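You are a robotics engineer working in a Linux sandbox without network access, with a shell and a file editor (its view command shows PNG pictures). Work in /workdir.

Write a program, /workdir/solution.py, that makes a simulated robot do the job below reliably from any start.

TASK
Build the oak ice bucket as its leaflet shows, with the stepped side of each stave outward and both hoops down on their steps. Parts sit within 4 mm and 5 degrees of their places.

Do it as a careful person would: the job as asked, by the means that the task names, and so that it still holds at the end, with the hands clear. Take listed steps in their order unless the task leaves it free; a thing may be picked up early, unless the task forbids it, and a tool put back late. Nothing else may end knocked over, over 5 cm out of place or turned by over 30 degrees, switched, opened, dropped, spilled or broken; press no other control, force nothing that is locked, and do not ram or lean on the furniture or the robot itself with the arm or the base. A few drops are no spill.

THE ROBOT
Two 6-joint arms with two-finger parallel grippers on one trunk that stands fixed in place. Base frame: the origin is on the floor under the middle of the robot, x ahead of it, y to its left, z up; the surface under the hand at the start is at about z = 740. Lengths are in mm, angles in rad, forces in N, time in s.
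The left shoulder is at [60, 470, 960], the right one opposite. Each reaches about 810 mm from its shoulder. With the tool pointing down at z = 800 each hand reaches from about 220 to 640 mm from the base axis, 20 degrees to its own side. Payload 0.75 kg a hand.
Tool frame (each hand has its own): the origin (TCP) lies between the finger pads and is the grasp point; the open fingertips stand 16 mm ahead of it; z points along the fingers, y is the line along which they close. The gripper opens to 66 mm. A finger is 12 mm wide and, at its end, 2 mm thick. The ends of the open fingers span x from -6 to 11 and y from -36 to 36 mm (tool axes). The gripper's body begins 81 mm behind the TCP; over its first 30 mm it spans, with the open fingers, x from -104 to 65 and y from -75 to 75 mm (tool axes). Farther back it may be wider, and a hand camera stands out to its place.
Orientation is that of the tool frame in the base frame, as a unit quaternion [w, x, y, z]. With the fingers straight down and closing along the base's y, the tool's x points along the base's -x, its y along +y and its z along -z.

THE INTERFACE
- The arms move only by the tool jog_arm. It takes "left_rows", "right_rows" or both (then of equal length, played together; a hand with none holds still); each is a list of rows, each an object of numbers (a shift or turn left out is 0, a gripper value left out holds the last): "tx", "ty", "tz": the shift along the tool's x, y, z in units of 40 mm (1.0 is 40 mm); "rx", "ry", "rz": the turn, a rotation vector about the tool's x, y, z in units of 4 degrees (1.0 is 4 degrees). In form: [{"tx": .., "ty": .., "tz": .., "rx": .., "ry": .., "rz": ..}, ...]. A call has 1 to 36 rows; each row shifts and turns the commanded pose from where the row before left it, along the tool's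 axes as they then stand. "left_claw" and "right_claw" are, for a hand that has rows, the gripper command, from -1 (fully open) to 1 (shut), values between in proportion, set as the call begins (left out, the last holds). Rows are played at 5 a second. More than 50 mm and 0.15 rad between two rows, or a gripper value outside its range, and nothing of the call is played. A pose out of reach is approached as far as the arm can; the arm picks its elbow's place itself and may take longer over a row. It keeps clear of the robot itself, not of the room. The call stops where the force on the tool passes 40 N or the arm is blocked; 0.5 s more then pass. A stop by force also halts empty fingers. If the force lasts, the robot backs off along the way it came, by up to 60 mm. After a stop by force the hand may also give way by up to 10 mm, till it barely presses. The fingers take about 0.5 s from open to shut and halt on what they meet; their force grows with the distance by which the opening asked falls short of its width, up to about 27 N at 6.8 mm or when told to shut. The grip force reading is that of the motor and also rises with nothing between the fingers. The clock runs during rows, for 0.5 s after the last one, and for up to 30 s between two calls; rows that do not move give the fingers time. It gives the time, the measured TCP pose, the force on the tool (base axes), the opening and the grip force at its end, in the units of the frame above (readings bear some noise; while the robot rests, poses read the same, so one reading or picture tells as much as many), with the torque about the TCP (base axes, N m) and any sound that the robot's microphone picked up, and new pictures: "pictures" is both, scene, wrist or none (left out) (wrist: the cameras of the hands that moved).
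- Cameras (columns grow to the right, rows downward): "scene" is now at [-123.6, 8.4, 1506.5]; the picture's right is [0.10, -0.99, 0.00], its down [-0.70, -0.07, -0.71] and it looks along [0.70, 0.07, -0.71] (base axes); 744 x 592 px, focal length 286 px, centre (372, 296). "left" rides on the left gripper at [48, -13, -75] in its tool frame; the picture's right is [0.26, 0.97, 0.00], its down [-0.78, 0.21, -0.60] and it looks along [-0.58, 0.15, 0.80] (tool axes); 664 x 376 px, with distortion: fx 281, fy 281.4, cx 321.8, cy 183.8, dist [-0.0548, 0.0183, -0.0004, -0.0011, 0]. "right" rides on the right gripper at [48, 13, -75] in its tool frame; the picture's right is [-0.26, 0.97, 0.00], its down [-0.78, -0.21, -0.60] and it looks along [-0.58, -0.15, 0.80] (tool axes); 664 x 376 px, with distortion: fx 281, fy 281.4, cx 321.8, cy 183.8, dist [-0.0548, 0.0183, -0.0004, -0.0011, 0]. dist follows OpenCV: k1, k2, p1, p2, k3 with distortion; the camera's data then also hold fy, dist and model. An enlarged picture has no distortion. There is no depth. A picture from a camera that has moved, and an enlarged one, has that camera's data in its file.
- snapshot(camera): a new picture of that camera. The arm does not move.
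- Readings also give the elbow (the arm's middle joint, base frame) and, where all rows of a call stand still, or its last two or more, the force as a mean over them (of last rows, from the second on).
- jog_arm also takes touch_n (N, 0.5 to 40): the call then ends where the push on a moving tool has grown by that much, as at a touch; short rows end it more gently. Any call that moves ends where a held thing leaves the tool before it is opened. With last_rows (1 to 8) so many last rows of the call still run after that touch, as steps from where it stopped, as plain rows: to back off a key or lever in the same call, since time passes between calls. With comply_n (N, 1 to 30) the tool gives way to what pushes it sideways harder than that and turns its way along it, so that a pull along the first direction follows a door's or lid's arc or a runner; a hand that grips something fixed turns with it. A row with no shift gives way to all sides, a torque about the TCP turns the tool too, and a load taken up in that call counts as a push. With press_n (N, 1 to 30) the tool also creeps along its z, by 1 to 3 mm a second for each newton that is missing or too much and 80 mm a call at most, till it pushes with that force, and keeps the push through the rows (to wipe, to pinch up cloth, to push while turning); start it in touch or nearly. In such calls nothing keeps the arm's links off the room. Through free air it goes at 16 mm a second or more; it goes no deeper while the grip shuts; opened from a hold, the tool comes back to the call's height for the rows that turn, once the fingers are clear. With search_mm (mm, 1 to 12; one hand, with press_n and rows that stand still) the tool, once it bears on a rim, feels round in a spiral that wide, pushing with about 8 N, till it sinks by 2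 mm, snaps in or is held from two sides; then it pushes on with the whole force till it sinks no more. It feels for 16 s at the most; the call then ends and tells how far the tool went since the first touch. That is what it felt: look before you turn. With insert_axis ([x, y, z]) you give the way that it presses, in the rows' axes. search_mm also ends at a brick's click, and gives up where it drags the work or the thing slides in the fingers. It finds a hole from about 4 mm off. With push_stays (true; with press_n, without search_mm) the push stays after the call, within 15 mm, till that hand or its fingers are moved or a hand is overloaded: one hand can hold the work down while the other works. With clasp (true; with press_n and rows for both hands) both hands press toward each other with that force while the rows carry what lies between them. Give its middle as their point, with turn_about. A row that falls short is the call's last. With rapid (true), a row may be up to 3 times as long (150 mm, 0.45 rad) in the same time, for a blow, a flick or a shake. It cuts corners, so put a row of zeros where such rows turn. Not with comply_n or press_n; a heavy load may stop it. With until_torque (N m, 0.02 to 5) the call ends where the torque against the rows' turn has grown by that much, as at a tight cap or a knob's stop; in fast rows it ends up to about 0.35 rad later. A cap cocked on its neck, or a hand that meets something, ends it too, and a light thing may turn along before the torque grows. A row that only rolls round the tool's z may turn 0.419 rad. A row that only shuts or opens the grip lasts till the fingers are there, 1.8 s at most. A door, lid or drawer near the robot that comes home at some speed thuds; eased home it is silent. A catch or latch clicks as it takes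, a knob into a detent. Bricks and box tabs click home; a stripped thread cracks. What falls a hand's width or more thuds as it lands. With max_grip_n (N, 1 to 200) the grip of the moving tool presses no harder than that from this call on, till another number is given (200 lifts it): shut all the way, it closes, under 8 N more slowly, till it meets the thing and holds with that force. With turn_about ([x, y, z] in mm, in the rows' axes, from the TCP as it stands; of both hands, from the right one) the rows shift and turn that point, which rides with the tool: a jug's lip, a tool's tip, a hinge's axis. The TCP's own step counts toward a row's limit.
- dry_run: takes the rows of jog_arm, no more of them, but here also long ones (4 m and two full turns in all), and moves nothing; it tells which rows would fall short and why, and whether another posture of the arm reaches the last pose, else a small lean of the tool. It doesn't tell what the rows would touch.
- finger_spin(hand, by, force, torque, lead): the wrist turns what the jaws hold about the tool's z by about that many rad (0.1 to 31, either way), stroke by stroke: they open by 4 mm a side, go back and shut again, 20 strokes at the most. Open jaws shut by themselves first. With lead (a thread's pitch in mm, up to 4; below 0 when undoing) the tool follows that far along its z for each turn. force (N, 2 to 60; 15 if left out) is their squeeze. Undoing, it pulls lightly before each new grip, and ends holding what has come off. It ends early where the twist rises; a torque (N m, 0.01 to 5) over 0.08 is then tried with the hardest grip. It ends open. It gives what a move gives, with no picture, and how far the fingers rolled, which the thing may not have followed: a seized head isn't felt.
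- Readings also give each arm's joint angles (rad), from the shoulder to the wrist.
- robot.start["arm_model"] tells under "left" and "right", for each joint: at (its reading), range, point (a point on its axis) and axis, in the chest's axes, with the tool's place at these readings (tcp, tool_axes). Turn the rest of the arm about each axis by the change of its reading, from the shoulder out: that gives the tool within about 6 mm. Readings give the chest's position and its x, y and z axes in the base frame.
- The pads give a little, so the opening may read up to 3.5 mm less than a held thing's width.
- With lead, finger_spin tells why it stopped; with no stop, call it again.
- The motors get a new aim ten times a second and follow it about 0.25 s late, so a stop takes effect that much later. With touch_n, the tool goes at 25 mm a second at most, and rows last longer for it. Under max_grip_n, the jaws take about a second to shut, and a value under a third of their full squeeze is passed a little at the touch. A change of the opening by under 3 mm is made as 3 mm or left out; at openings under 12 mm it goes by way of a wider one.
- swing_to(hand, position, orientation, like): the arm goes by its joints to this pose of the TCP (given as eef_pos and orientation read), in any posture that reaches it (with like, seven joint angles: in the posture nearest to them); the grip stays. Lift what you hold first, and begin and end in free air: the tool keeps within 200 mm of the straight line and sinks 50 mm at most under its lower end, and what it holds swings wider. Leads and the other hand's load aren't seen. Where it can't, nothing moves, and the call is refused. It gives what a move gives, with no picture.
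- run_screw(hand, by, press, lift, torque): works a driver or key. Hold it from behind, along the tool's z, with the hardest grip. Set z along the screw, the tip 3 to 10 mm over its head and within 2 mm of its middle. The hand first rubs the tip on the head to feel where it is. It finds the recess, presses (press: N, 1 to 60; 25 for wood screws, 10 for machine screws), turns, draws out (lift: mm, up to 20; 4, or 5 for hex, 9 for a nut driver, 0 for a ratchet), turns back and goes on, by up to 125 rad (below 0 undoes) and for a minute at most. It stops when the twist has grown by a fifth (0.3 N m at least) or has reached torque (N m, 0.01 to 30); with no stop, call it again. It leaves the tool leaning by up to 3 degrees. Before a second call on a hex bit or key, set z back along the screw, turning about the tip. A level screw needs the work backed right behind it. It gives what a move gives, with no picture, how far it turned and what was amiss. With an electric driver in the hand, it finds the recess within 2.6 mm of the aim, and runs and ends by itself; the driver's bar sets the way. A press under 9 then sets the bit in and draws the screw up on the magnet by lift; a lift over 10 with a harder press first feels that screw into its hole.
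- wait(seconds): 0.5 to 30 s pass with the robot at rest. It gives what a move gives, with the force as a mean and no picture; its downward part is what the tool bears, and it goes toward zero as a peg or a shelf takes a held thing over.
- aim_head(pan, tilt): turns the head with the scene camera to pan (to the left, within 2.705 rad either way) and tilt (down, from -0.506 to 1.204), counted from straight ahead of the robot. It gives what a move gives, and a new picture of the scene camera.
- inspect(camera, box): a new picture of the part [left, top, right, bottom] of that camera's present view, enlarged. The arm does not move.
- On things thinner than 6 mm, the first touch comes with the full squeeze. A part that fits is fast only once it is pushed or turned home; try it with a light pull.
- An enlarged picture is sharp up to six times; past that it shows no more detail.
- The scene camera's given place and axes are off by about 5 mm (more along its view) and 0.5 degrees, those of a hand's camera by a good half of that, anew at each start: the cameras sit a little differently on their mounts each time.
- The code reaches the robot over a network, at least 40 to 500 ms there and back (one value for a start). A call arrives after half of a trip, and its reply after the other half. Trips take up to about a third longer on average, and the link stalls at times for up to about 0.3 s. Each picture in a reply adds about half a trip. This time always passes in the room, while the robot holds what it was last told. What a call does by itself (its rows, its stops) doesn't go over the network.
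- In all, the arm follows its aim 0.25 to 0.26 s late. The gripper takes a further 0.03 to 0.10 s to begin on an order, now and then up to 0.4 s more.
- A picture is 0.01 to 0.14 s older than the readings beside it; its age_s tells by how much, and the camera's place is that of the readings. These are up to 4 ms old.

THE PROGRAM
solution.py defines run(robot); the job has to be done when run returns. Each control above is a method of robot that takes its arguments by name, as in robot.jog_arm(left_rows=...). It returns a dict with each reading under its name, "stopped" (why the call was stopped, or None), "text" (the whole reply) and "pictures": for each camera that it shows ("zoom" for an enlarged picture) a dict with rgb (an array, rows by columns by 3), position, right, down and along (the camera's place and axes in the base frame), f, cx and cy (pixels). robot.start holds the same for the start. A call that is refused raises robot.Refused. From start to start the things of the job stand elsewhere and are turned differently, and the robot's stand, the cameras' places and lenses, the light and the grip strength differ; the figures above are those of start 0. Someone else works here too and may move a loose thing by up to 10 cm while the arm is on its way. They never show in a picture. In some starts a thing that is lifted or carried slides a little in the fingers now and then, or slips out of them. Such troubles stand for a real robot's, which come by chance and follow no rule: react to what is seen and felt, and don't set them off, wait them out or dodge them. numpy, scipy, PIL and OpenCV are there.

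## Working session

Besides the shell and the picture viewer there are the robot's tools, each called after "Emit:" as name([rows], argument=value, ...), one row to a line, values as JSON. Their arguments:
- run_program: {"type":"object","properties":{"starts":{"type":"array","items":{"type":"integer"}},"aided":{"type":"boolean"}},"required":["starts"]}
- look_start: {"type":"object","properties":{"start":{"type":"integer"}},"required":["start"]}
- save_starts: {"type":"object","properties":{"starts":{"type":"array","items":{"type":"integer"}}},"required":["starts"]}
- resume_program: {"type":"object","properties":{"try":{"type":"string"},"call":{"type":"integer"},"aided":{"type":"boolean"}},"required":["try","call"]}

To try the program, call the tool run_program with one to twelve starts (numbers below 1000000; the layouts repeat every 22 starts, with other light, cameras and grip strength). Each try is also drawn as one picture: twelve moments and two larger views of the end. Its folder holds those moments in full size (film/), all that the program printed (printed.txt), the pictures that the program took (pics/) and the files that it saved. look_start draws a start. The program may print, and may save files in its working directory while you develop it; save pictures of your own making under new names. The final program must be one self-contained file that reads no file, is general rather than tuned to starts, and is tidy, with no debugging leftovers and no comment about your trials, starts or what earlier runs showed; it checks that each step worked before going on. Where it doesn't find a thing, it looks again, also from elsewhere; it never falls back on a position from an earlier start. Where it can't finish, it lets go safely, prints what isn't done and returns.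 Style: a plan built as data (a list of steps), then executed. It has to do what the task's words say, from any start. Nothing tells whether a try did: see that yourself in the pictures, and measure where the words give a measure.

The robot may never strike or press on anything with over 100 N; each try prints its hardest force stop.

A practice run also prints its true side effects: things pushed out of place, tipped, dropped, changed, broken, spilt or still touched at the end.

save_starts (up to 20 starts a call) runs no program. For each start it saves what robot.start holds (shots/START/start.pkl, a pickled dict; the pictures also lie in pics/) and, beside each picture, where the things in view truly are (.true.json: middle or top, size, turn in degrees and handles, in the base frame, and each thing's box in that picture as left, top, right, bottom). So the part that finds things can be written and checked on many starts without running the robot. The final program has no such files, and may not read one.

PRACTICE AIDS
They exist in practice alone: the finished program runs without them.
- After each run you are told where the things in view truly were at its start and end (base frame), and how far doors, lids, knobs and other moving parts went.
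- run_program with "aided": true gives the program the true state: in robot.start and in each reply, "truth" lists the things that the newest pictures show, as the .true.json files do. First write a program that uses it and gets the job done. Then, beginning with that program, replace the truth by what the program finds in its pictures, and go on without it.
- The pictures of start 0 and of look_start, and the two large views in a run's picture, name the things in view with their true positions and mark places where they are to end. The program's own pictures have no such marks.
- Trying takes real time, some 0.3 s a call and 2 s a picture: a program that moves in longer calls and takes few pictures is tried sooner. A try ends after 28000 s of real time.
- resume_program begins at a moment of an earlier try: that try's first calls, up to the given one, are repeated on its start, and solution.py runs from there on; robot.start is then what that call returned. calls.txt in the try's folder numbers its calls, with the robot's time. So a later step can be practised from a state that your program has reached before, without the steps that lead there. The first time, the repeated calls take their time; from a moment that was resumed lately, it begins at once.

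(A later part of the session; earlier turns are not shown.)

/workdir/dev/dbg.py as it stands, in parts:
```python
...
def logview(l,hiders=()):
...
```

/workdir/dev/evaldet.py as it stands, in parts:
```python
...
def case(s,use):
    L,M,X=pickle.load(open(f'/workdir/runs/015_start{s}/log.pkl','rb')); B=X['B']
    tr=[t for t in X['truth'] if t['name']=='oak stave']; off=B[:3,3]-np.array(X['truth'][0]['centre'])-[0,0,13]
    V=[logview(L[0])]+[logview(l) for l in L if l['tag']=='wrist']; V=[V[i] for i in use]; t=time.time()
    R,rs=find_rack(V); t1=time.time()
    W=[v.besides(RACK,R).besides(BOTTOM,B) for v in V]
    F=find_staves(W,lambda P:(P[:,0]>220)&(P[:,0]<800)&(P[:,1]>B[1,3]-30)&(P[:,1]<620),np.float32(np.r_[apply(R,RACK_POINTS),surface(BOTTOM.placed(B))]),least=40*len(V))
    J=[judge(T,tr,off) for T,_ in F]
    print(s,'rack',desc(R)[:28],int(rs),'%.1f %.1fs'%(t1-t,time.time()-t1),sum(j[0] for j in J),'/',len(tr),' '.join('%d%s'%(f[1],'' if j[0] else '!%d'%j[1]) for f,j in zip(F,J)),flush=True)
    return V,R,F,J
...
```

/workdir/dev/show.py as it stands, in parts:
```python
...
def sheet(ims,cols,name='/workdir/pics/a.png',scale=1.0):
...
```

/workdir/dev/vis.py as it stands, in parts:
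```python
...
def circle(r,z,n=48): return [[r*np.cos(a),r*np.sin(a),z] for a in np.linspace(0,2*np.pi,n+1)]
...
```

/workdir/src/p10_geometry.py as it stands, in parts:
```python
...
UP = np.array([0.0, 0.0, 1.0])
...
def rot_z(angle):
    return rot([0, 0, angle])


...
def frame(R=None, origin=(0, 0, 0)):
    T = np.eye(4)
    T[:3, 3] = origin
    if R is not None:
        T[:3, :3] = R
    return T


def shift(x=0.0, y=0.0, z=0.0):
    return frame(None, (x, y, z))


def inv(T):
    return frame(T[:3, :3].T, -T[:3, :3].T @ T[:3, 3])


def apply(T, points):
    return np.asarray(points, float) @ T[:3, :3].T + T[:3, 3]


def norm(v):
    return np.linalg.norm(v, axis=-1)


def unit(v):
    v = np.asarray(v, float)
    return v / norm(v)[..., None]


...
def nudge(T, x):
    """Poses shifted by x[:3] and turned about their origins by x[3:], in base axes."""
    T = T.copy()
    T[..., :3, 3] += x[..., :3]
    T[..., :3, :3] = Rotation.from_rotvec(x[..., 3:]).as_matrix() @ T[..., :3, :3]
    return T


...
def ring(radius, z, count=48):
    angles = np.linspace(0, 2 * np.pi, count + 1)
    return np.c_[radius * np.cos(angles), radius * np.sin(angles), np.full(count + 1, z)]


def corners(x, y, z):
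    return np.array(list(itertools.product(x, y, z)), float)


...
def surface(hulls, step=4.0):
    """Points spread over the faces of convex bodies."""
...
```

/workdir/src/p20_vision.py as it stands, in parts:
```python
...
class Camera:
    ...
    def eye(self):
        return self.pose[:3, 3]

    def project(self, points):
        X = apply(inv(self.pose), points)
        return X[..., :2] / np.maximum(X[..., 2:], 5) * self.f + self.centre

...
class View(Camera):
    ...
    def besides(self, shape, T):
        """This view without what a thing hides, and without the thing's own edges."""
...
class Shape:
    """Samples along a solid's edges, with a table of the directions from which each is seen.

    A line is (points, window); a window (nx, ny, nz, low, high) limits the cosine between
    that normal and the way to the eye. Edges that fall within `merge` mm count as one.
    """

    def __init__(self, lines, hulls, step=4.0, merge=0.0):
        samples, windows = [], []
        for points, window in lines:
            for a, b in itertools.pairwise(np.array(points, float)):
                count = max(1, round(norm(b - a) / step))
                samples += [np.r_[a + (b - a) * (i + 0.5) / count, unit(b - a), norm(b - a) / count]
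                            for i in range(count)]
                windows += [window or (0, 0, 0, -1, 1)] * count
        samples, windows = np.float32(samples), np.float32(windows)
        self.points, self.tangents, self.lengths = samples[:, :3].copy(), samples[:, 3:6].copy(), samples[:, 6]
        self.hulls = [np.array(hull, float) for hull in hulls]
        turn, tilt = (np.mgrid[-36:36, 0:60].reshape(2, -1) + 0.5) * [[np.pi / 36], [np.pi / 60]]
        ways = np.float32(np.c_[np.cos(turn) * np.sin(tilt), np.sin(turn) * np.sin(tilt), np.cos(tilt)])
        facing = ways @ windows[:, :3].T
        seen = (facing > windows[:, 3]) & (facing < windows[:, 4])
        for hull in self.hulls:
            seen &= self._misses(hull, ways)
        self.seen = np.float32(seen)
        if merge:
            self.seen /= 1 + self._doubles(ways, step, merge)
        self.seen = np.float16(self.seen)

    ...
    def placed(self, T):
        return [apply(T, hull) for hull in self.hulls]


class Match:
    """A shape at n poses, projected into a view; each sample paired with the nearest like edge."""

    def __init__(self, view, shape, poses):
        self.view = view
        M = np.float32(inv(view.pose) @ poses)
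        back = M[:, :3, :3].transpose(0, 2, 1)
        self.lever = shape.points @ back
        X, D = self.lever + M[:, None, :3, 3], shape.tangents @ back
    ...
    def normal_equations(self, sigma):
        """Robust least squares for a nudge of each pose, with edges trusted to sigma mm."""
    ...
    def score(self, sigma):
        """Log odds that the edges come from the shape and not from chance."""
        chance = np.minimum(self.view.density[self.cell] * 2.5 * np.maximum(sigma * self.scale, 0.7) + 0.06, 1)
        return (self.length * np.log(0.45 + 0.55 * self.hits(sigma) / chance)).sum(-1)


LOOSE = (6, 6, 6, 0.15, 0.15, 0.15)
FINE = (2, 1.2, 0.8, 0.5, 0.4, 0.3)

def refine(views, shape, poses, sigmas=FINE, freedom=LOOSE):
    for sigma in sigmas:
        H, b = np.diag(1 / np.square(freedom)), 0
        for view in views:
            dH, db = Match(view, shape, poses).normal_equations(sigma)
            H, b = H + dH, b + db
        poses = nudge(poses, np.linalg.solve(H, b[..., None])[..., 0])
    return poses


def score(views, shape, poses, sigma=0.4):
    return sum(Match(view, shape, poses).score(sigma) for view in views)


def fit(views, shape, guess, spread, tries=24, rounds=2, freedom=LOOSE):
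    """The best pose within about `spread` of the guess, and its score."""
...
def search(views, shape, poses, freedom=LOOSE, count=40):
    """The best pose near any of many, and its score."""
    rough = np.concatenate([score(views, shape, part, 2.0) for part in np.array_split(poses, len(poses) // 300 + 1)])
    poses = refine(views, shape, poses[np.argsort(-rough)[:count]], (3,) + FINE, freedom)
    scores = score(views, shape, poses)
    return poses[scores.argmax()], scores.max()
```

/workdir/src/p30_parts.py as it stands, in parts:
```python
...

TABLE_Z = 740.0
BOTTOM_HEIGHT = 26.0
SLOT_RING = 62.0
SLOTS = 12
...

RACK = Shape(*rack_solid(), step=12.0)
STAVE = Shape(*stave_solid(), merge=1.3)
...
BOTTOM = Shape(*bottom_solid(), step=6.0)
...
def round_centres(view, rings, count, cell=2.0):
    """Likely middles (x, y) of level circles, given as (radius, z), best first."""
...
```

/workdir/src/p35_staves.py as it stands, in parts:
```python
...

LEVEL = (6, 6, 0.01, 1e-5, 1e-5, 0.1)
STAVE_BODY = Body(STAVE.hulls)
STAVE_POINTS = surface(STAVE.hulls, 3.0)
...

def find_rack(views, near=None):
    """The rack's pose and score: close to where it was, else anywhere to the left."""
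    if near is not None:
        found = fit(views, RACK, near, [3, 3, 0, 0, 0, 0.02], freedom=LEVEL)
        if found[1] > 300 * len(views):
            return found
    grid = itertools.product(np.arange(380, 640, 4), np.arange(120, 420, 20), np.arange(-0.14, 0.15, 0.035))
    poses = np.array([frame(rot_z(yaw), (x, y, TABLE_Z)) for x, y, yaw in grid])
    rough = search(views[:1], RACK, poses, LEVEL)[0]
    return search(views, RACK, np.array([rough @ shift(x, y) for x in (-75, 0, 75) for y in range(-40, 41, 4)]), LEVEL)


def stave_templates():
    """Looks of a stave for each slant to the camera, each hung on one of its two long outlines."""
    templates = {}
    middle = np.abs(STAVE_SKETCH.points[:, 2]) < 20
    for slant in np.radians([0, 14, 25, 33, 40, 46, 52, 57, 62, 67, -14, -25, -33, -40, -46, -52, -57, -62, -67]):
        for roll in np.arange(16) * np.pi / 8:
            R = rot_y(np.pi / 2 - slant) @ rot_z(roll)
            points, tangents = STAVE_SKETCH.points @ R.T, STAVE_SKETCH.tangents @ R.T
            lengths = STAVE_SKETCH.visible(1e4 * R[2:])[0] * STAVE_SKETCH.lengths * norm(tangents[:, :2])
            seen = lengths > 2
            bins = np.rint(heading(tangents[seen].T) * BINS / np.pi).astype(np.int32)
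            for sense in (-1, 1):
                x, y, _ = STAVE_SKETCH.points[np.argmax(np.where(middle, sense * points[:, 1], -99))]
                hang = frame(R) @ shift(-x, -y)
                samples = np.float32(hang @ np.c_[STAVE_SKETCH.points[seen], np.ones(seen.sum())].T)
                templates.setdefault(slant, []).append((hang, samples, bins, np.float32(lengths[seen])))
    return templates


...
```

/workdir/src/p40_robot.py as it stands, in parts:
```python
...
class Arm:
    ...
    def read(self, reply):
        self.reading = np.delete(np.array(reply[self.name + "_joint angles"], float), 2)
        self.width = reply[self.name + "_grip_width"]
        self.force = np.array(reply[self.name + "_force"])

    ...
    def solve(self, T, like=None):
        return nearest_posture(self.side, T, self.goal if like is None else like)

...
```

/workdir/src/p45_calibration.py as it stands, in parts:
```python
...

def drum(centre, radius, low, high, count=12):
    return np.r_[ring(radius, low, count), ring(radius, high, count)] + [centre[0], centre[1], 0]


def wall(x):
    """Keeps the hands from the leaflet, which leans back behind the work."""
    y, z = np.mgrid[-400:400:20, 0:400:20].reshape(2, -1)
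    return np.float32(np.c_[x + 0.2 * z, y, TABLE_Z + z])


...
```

View /workdir/pics/a.png

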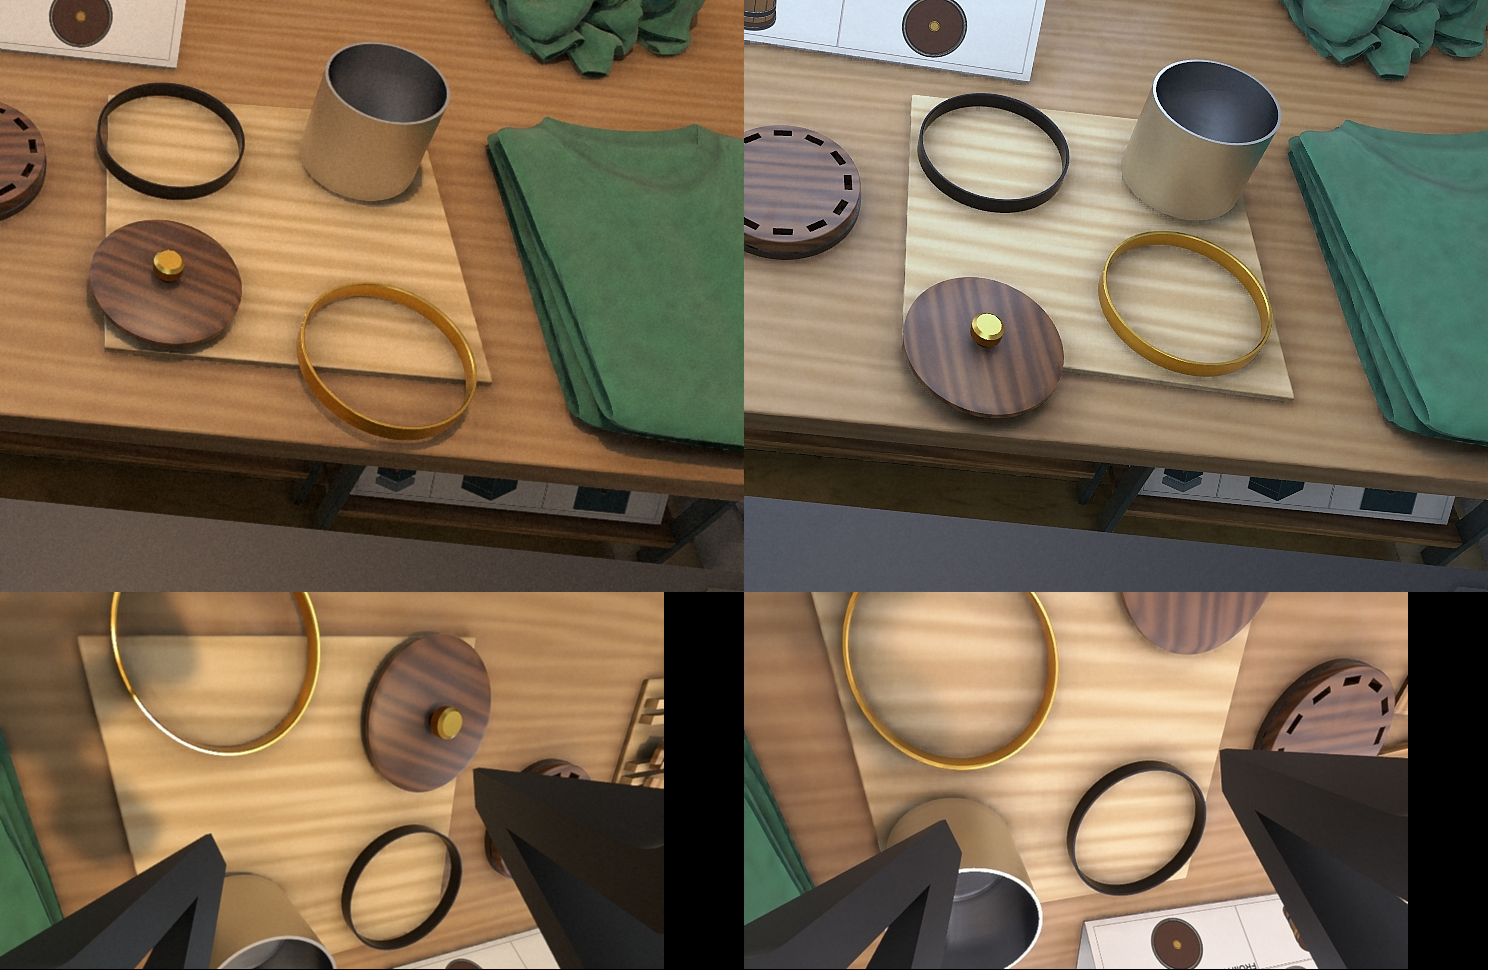

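```bash
cd /workdir/dev; cat > /tmp/l.py <<'E'
import sys; sys.path.insert(0,'/workdir/dev')
from exp import *
def ringscore(V,c,r,z):
    P=ring(r,z,90)[:-1]+[c[0],c[1],0]; D=np.roll(P,-1,0)-np.roll(P,1,0); s=0
    for v in V:
        p=v.project(P); d=unit(v.project(P+D*.01)-p); k=np.rint(np.arctan2(d[:,0],-d[:,1])*BINS/np.pi).astype(int)%BINS
        x,y=np.clip(p+.5,0,[v.width-1,v.height-1]).astype(int).T; e=v.nearest[k,y,x]; q=v.place[e]-p
        a=q[:,0]*d[:,1]-q[:,1]*d[:,0]; s+=(v.weight[e]*np.exp(-.5*a**2/.7**2)*(norm(q)<2.5)).sum()
    return s
from scipy.optimize import minimize
ims=[]
for s in (1,7,16):
    L,M,X=pickle.load(open(f'/workdir/runs/015_start{s}/log.pkl','rb')); B=X['B']; off=B[:3,3]-np.array(X['truth'][0]['centre'])
    tray=logview(next(l for l in L if l['tag']=='tray')); rt=logview(next(l for l in L if l['tag']=='rtray'))
    for name,r0,z0 in (('black hoop',72.5,766),('brass hoop',69.5,766),('steel liner',55,856),('lid',67,764)):
        if name=='lid':
            V=[tray,rt]; cs=round_centres(tray,[(67,764)],8); h=next(t for t in X['truth'] if t['name']=='brass hoop')['centre']; c=min(cs,key=lambda c:norm(c-[h[0],h[1]+160]))
            best=max((minimize(lambda x:-ringscore(V,x[:2],x[2],x[3]),np.r_[c,67,764]+np.random.randn(4)*[3,3,2,4],method='Nelder-Mead',options=dict(initial_simplex=np.r_[c,67,764]+np.random.randn(5,4)*2.5,maxfev=150)) for _ in range(25)),key=lambda o:-o.fun); c=best.x[:2]; print(best.x,best.fun)
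        else:
            V=[logview(next(l for l in L if l.get('name')==name)),rt]; c=np.array(next(t for t in X['truth'] if t['name']==name)['centre'][:2])+off[:2]
            c=max((c+[a,b] for a in np.arange(-4,4,.4) for b in np.arange(-4,4,.4)),key=lambda c:ringscore(V,c,r0,z0)+ringscore(V,c,r0-2.7,z0))
        rs=np.arange(4,76,.4); zs=np.arange(744,800,.5) if name!='steel liner' else np.arange(808,864,.5)
        if name!='lid': rs=rs[rs>48]
        S=np.array([[ringscore(V,c,r,z) for r in rs] for z in zs]); pk=np.argwhere(S==cv2.dilate(S,np.ones((5,5)))); pk=pk[np.argsort(-S[tuple(pk.T)])[:7]]
        print(s,name,c,[(round(rs[j],1).item(),zs[i].item(),int(S[i,j])) for i,j in pk])
        if name=='lid':
            for v in V:
                x,y=v.project(np.r_[c,772]).astype(int); ims.append(cv2.resize(v.rgb[max(0,y-90):y+90,max(0,x-90):x+90],(500,500),interpolation=cv2.INTER_CUBIC))
sheet(ims,3)
E
OPENBLAS_NUM_THREADS=1 python /tmp/l.py
```

```text
1 black hoop [ 598.34 -119.36] [(69.6, 765.5, 118), (72.4, 766.5, 108), (72.0, 746.0, 90), (69.2, 750.5, 72), (72.8, 749.5, 67), (65.2, 754.5, 58), (66.4, 757.0, 51)]
1 brass hoop [ 364.34 -289.56] [(69.2, 765.5, 96), (67.2, 765.5, 87), (67.6, 764.0, 87), (67.6, 746.5, 59), (69.6, 759.5, 58), (69.2, 744.5, 58), (68.4, 748.0, 56)]
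1 steel liner [ 596.14 -303.36] [(52.0, 856.0, 85), (54.8, 856.0, 82), (52.0, 853.0, 51), (55.2, 853.5, 50), (57.2, 860.5, 31), (48.0, 848.0, 29), (52.0, 849.0, 26)]
[ 420.88 -108.5    66.16  760.44] -105.35033976463193
1 lid [ 420.88 -108.5 ] [(66.0, 760.5, 103), (65.6, 765.5, 89), (13.2, 785.0, 88), (10.0, 788.0, 84), (12.4, 789.0, 82), (10.0, 792.5, 74), (70.0, 755.0, 66)]
7 black hoop [ 591.78 -194.35] [(71.2, 767.5, 127), (72.4, 766.0, 125), (71.6, 747.0, 119), (69.6, 765.0, 111), (69.2, 750.0, 97), (64.0, 756.0, 70), (68.0, 761.0, 62)]
7 brass hoop [ 428.38 -344.35] [(69.6, 766.0, 113), (67.2, 766.5, 106), (68.0, 764.0, 102), (66.0, 770.0, 78), (67.2, 748.5, 70), (67.6, 771.5, 61), (66.0, 775.5, 56)]
7 steel liner [ 580.38 -375.35] [(52.4, 856.0, 113), (55.2, 856.0, 106), (56.8, 860.0, 30), (48.0, 849.5, 26), (62.8, 847.5, 19), (67.2, 844.0, 15), (55.2, 846.5, 14)]
[ 364.45 -165.65   66.13  764.11] -109.87325186597711
7 lid [ 364.45 -165.65] [(66.0, 764.0, 107), (67.6, 761.5, 82), (9.6, 791.0, 82), (12.4, 787.0, 71), (13.2, 779.0, 38), (15.2, 782.5, 36), (68.4, 768.5, 35)]
16 black hoop [ 588.67 -287.  ] [(71.2, 768.0, 114), (71.6, 748.5, 105), (69.6, 765.5, 96), (63.6, 757.5, 60), (66.8, 762.5, 58), (75.6, 760.5, 40), (68.8, 757.0, 34)]
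16 brass hoop [ 369.67 -453.2 ] [(70.0, 765.0, 109), (68.4, 762.5, 96), (71.2, 759.5, 68), (66.0, 771.5, 59), (68.8, 746.0, 58), (72.0, 751.0, 58), (65.6, 774.0, 57)]
16 steel liner [ 558.27 -459.8 ] [(52.0, 856.0, 97), (55.2, 856.0, 82), (53.6, 854.5, 73), (48.0, 850.0, 34), (53.6, 860.0, 33), (48.8, 847.5, 25), (55.2, 849.5, 17)]
[ 361.3  -233.97   66.19  763.89] -114.89559665682931
16 lid [ 361.3  -233.97] [(10.0, 791.0, 128), (12.8, 787.0, 128), (66.0, 764.0, 110), (67.6, 761.5, 88), (15.6, 783.0, 67), (14.0, 780.0, 58), (12.4, 777.5, 57)]
```

View /workdir/pics/a.png

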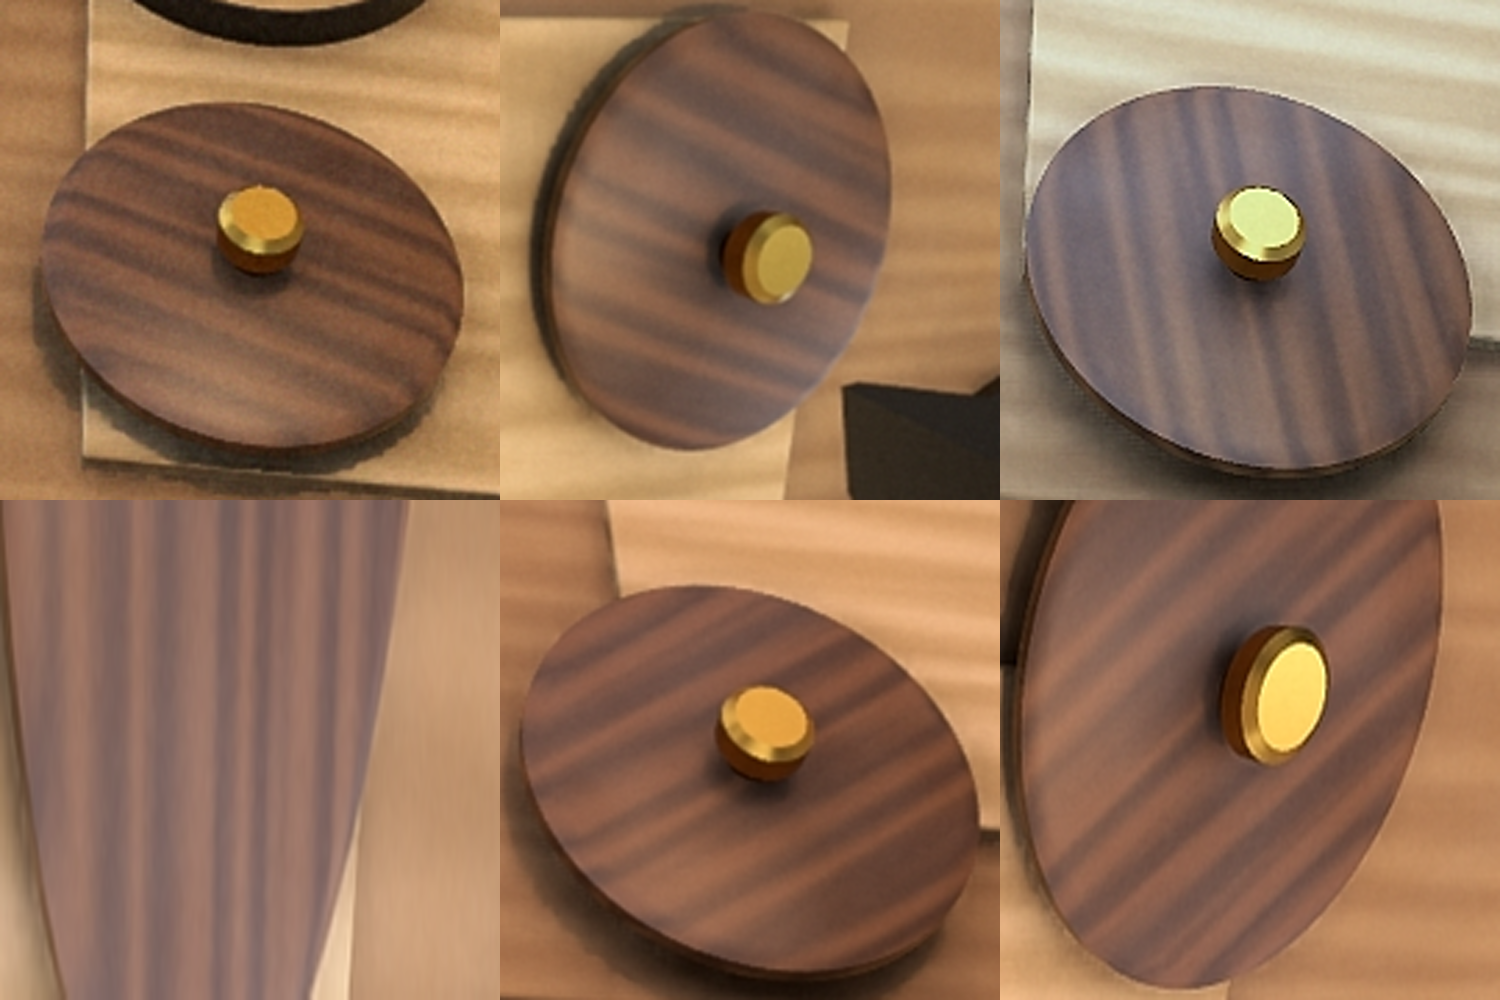

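```bash
cd /workdir; df -h . | tail -1; du -sh runs; ls runs/015_start0/pics | head -5
python - <<'E'
p='/workdir/src/p20_vision.py'; s=open(p).read()
s=s.replace('''    that normal and the way to the eye. Edges that fall within `merge` mm count as one.
    """

    def __init__(self, lines, hulls, step=4.0, merge=0.0):''','''    that normal and the way to the eye. Edges that fall within `merge` mm count as one.
    With `windowed`, the windows alone say what is seen.
    """

    def __init__(self, lines, hulls, step=4.0, merge=0.0, windowed=False):''')
s=s.replace('''        for hull in self.hulls:
            seen &=''','''        for hull in [] if windowed else self.hulls:
            seen &=''')
s=s.replace('''class Match:''','''class Assembly(Shape):
    """Shapes matched as one; a part is (shape, pose, how much its edges count)."""

    def __init__(self, parts):
        self.parts = parts
        self.points = np.float32(np.concatenate([apply(T, shape.points) for shape, T, _ in parts]))
        self.tangents = np.float32(np.concatenate([shape.tangents @ T[:3, :3].T for shape, T, _ in parts]))
        self.lengths = np.concatenate([shape.lengths * share for shape, _, share in parts])
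        self.hulls = [hull for shape, T, _ in parts for hull in shape.placed(T)]

    def visible(self, eyes):
        return np.concatenate([shape.visible(apply(inv(T), eyes)) for shape, T, _ in self.parts], 1)


class Match:''')
a=s.index('def refine('); b=s.index('def score(views')
s=s[:a]+'''def refine(views, shape, poses, sigmas=FINE, freedom=LOOSE):
    """The poses drawn onto the edges, by no more than about `freedom`."""
    stiffness, moved = 1 / np.square(freedom), np.zeros((len(poses), 6))
    for sigma in sigmas:
        H, b = np.diag(stiffness), -stiffness * moved
        for view in views:
            dH, db = Match(view, shape, poses).normal_equations(sigma)
            H, b = H + dH, b + db
        step = np.linalg.solve(H, b[..., None])[..., 0]
        poses, moved = nudge(poses, step), moved + step
    return poses


'''+s[b:]
s=s.replace("LOOSE = (6, 6, 6, 0.15, 0.15, 0.15)","LOOSE = (8, 8, 8, 0.2, 0.2, 0.2)\nLEVEL = (8, 8, 0.01, 1e-5, 1e-5, 0.1)")
open(p,'w').write(s)
p='/workdir/src/p35_staves.py'; s=open(p).read()
s=s.replace("LEVEL = (6, 6, 0.01, 1e-5, 1e-5, 0.1)\n","")
a=s.index('def find_rack'); b=s.index('def stave_templates')
s=s[:a]+'''def find_rack(views, last=None):
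    """The rack's pose: near where it last was, or anywhere to the left."""
    grid = itertools.product(np.arange(380, 640, 4), np.arange(120, 420, 20), np.arange(-0.14, 0.15, 0.035))
    rough = [search(views[:1], RACK, np.array([frame(rot_z(yaw), (x, y, TABLE_Z)) for x, y, yaw in grid]), LEVEL)[0]]
    if last is not None:
        rough.append(fit(views, RACK, last, [10, 10, 0, 0, 0, 0.1], tries=60, freedom=LEVEL)[0])
    poses = [T @ shift(x, y) for T in rough for x in (-75, 0, 75) for y in range(-40, 41, 4)]
    return search(views, RACK, np.array(poses), LEVEL)[0]


'''+s[b:]
open(p,'w').write(s)
p='/workdir/src/p30_parts.py'; s=open(p).read()
s=s.replace('''RACK = Shape(''','''def circle(radius, z, facing=0):
    """A level circle's lines: all round, or where a wall that faces out (1) or in (-1) shows them."""
    return [([a, b], (*facing * unit((a + b) * [1, 1, 0]), 0.03, 2) if facing else None)
            for a, b in itertools.pairwise(ring(radius, z, 72 if radius > 20 else 20))]


def tube_solid(inner, outer, height):
    """The origin is the middle of the lower end."""
    lines = circle(outer, height) + circle(inner, height) + circle(outer, 0, 1)
    if height < inner:
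        lines += circle(inner, 0, -1)
    lines += [([p, p + height * UP], (*unit(p), -0.08, 0.08)) for p in ring(outer, 0, 39)[1:]]
    edges = np.stack([ring(radius, z, 20) for radius in (inner + 0.5, outer + 0.5) for z in (0, height)], 1)
    return lines, [np.r_[a, b] for a, b in itertools.pairwise(edges)]


def lid_solid():
    """The origin is under the plug, on which the lid rests."""
    lines = circle(66, 16) + circle(66, 8, 1) + circle(10, 42.5) + circle(13, 39) + circle(12.5, 31, 1)
    return lines, [drum((0, 0), *size, 20) for size in ((66, 8, 16), (51, 0, 8), (13, 16, 42.5))]


@dataclass
class Round:
    """A round part: its shape, its circles as (radius, z), and the height of its place over the bottom."""
    name: str
    shape: Shape
    circles: list
    place: float

    def __post_init__(self):
        self.points = surface(self.shape.hulls, 5.0)


def tube(name, inner, outer, height, place):
    return Round(name, Shape(*tube_solid(inner, outer, height), step=7.0, windowed=True),
                 [(inner, height), (outer, height), (outer, 0)], place)


BLACK_HOOP = tube("black hoop", 69.5, 72.5, 18, 18)
BRASS_HOOP = tube("brass hoop", 66.5, 69.5, 18, 78)
LINER = tube("steel liner", 52, 55, 108, 0)
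LID = Round("lid", Shape(*lid_solid(), step=7.0, windowed=True), [(66, 16), (10, 42.5), (13, 39)], 102)
ROUNDS = [BLACK_HOOP, BRASS_HOOP, LINER, LID]
RACK = Shape(''')
s=s.replace("TABLE_Z = 740.0\n","TABLE_Z = 740.0\nTRAY_Z = 748.0\n")
s+='''

def find_rounds(view, parts):
    """Pose and score of each of these round parts that the view shows standing on the tray or the table."""
    fits = []
    for part, z in itertools.product(parts, (TRAY_Z, TABLE_Z)):
        centres = round_centres(view, [(radius, z + height) for radius, height in part.circles], 6)
        poses = np.array([shift(x + dx, y + dy, z) for x, y in centres for dx in (-3, 0, 3) for dy in (-3, 0, 3)])
        poses = refine([view], part.shape, poses, freedom=LEVEL)
        fits += [(points, part, T) for points, T in zip(score([view], part.shape, poses), poses)]
    found = {}
    for points, part, T in sorted(fits, key=lambda entry: -entry[0]):
        if points > 150 and part.name not in found and all(norm((T - P)[:2, 3]) > 90 for P, _ in found.values()):
            found[part.name] = T, points
    return found
'''
open(p,'w').write(s)
p='/workdir/src/p45_calibration.py'; s=open(p).read()
a=s.index('def drum('); b=s.index('def wall('); blk=s[a:b]; open(p,'w').write(s[:a]+s[b:])
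p='/workdir/src/p10_geometry.py'; s=open(p).read(); open(p,'w').write(s.replace('def corners(',blk+'def corners('))
E
cat > /tmp/l.py <<'E'
import sys,time; t0=time.time(); sys.path.insert(0,'/workdir/dev')
from exp import *
print('import',time.time()-t0)
for s in (0,1,2,3,5,6,7,10,16,18):
    L,M,X=pickle.load(open(f'/workdir/runs/015_start{s}/log.pkl','rb')); B=X['B']; off=B[:3,3]-np.array(X['truth'][0]['centre'])
    v=logview(next(l for l in L if l['tag']=='tray')).besides(BOTTOM,B); t=time.time(); F=find_rounds(v,ROUNDS); tr={t['name']:np.array(t['centre'])+off for t in X['truth']}
    print(s,'%.1fs'%(time.time()-t),[(n[:5],int(p),int(T[2,3]),(T[:2,3]-tr.get(n,np.zeros(3))[:2]).round().tolist()) for n,(T,p) in sorted(F.items())])
E
export OPENBLAS_NUM_THREADS=1; python /tmp/l.py; cd dev; sed -i 's/R,rs=find_rack(V)/R,rs=find_rack(V),0/' evaldet.py; python evaldet.py 012 3 10 0 1 2
```

```text
/dev/vda        252G  2.3G   79G   3% /
815M	runs
000_left.json
000_left.png
000_right.json
000_right.png
000_scene.json
import 1.425783634185791
0 0.7s [('black', 732, 748, [0.0, -0.0]), ('brass', 715, 748, [-1.0, 0.0]), ('lid', 633, 748, [453.0, -178.0]), ('steel', 875, 748, [-1.0, -1.0])]
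1 0.7s [('black', 779, 748, [-0.0, 0.0]), ('brass', 507, 747, [-1.0, 1.0]), ('lid', 609, 747, [422.0, -109.0]), ('steel', 804, 748, [-1.0, 1.0])]
2 0.7s [('black', 747, 748, [1.0, 1.0]), ('brass', 562, 748, [3.0, -1.0]), ('lid', 674, 748, [375.0, -83.0]), ('steel', 1079, 748, [3.0, 1.0])]
3 0.6s [('black', 741, 748, [-1.0, -1.0]), ('brass', 723, 748, [-3.0, -1.0]), ('lid', 736, 748, [368.0, -203.0]), ('steel', 809, 748, [-2.0, -1.0])]
5 0.7s [('black', 734, 748, [-2.0, -0.0]), ('brass', 674, 748, [-4.0, 1.0]), ('lid', 759, 748, [359.0, -150.0]), ('steel', 822, 748, [-3.0, -1.0])]
6 0.7s [('black', 750, 748, [-0.0, -1.0]), ('brass', 686, 748, [-2.0, 0.0]), ('lid', 712, 747, [412.0, -182.0]), ('steel', 880, 748, [-2.0, -1.0])]
7 0.7s [('black', 780, 748, [-2.0, -1.0]), ('brass', 683, 748, [-2.0, 0.0]), ('lid', 744, 748, [365.0, -166.0]), ('steel', 894, 748, [-3.0, -1.0])]
10 0.6s [('black', 721, 748, [2.0, -1.0]), ('brass', 585, 747, [1.0, -1.0]), ('lid', 730, 748, [449.0, -146.0]), ('steel', 873, 748, [1.0, -0.0])]
16 0.6s [('black', 749, 748, [2.0, -1.0]), ('brass', 583, 747, [1.0, -0.0]), ('lid', 723, 747, [361.0, -234.0]), ('steel', 943, 748, [1.0, -0.0])]
18 0.7s [('black', 757, 748, [2.0, -1.0]), ('brass', 647, 748, [1.0, -1.0]), ('lid', 586, 748, [457.0, -220.0]), ('steel', 886, 748, [1.0, -1.0])]
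3 rack [461.8 216.6 740. ] yaw -0 t 0 0.4 2.8s 10 / 12 1018 685 659 632 619 544 505 593 451 646 193!166 227!92
10 rack [553.4 276.  740. ] yaw 3 ti 0 0.4 3.1s 10 / 12 1392 1105 995 904 807 688 674 642 646 418 226!194 135!165
0 rack [565.4 274.4 740. ] yaw -0 t 0 0.4 3.6s 10 / 12 959 956 764 688 708 658 607 615 552 471 462!8 200!236 130!73 145!36
1 rack [509.3 322.  740. ] yaw -0 t 0 0.4 3.1s 11 / 12 1091 863 666 670 594 571 543 515 429 535 319 198!148 233!126
2 rack [456.4 373.9 740. ] yaw 1 ti 0 0.3 2.9s 8 / 12 1238 1036 1015 833 762 776 711 528!6 475 441!28 237!123
```

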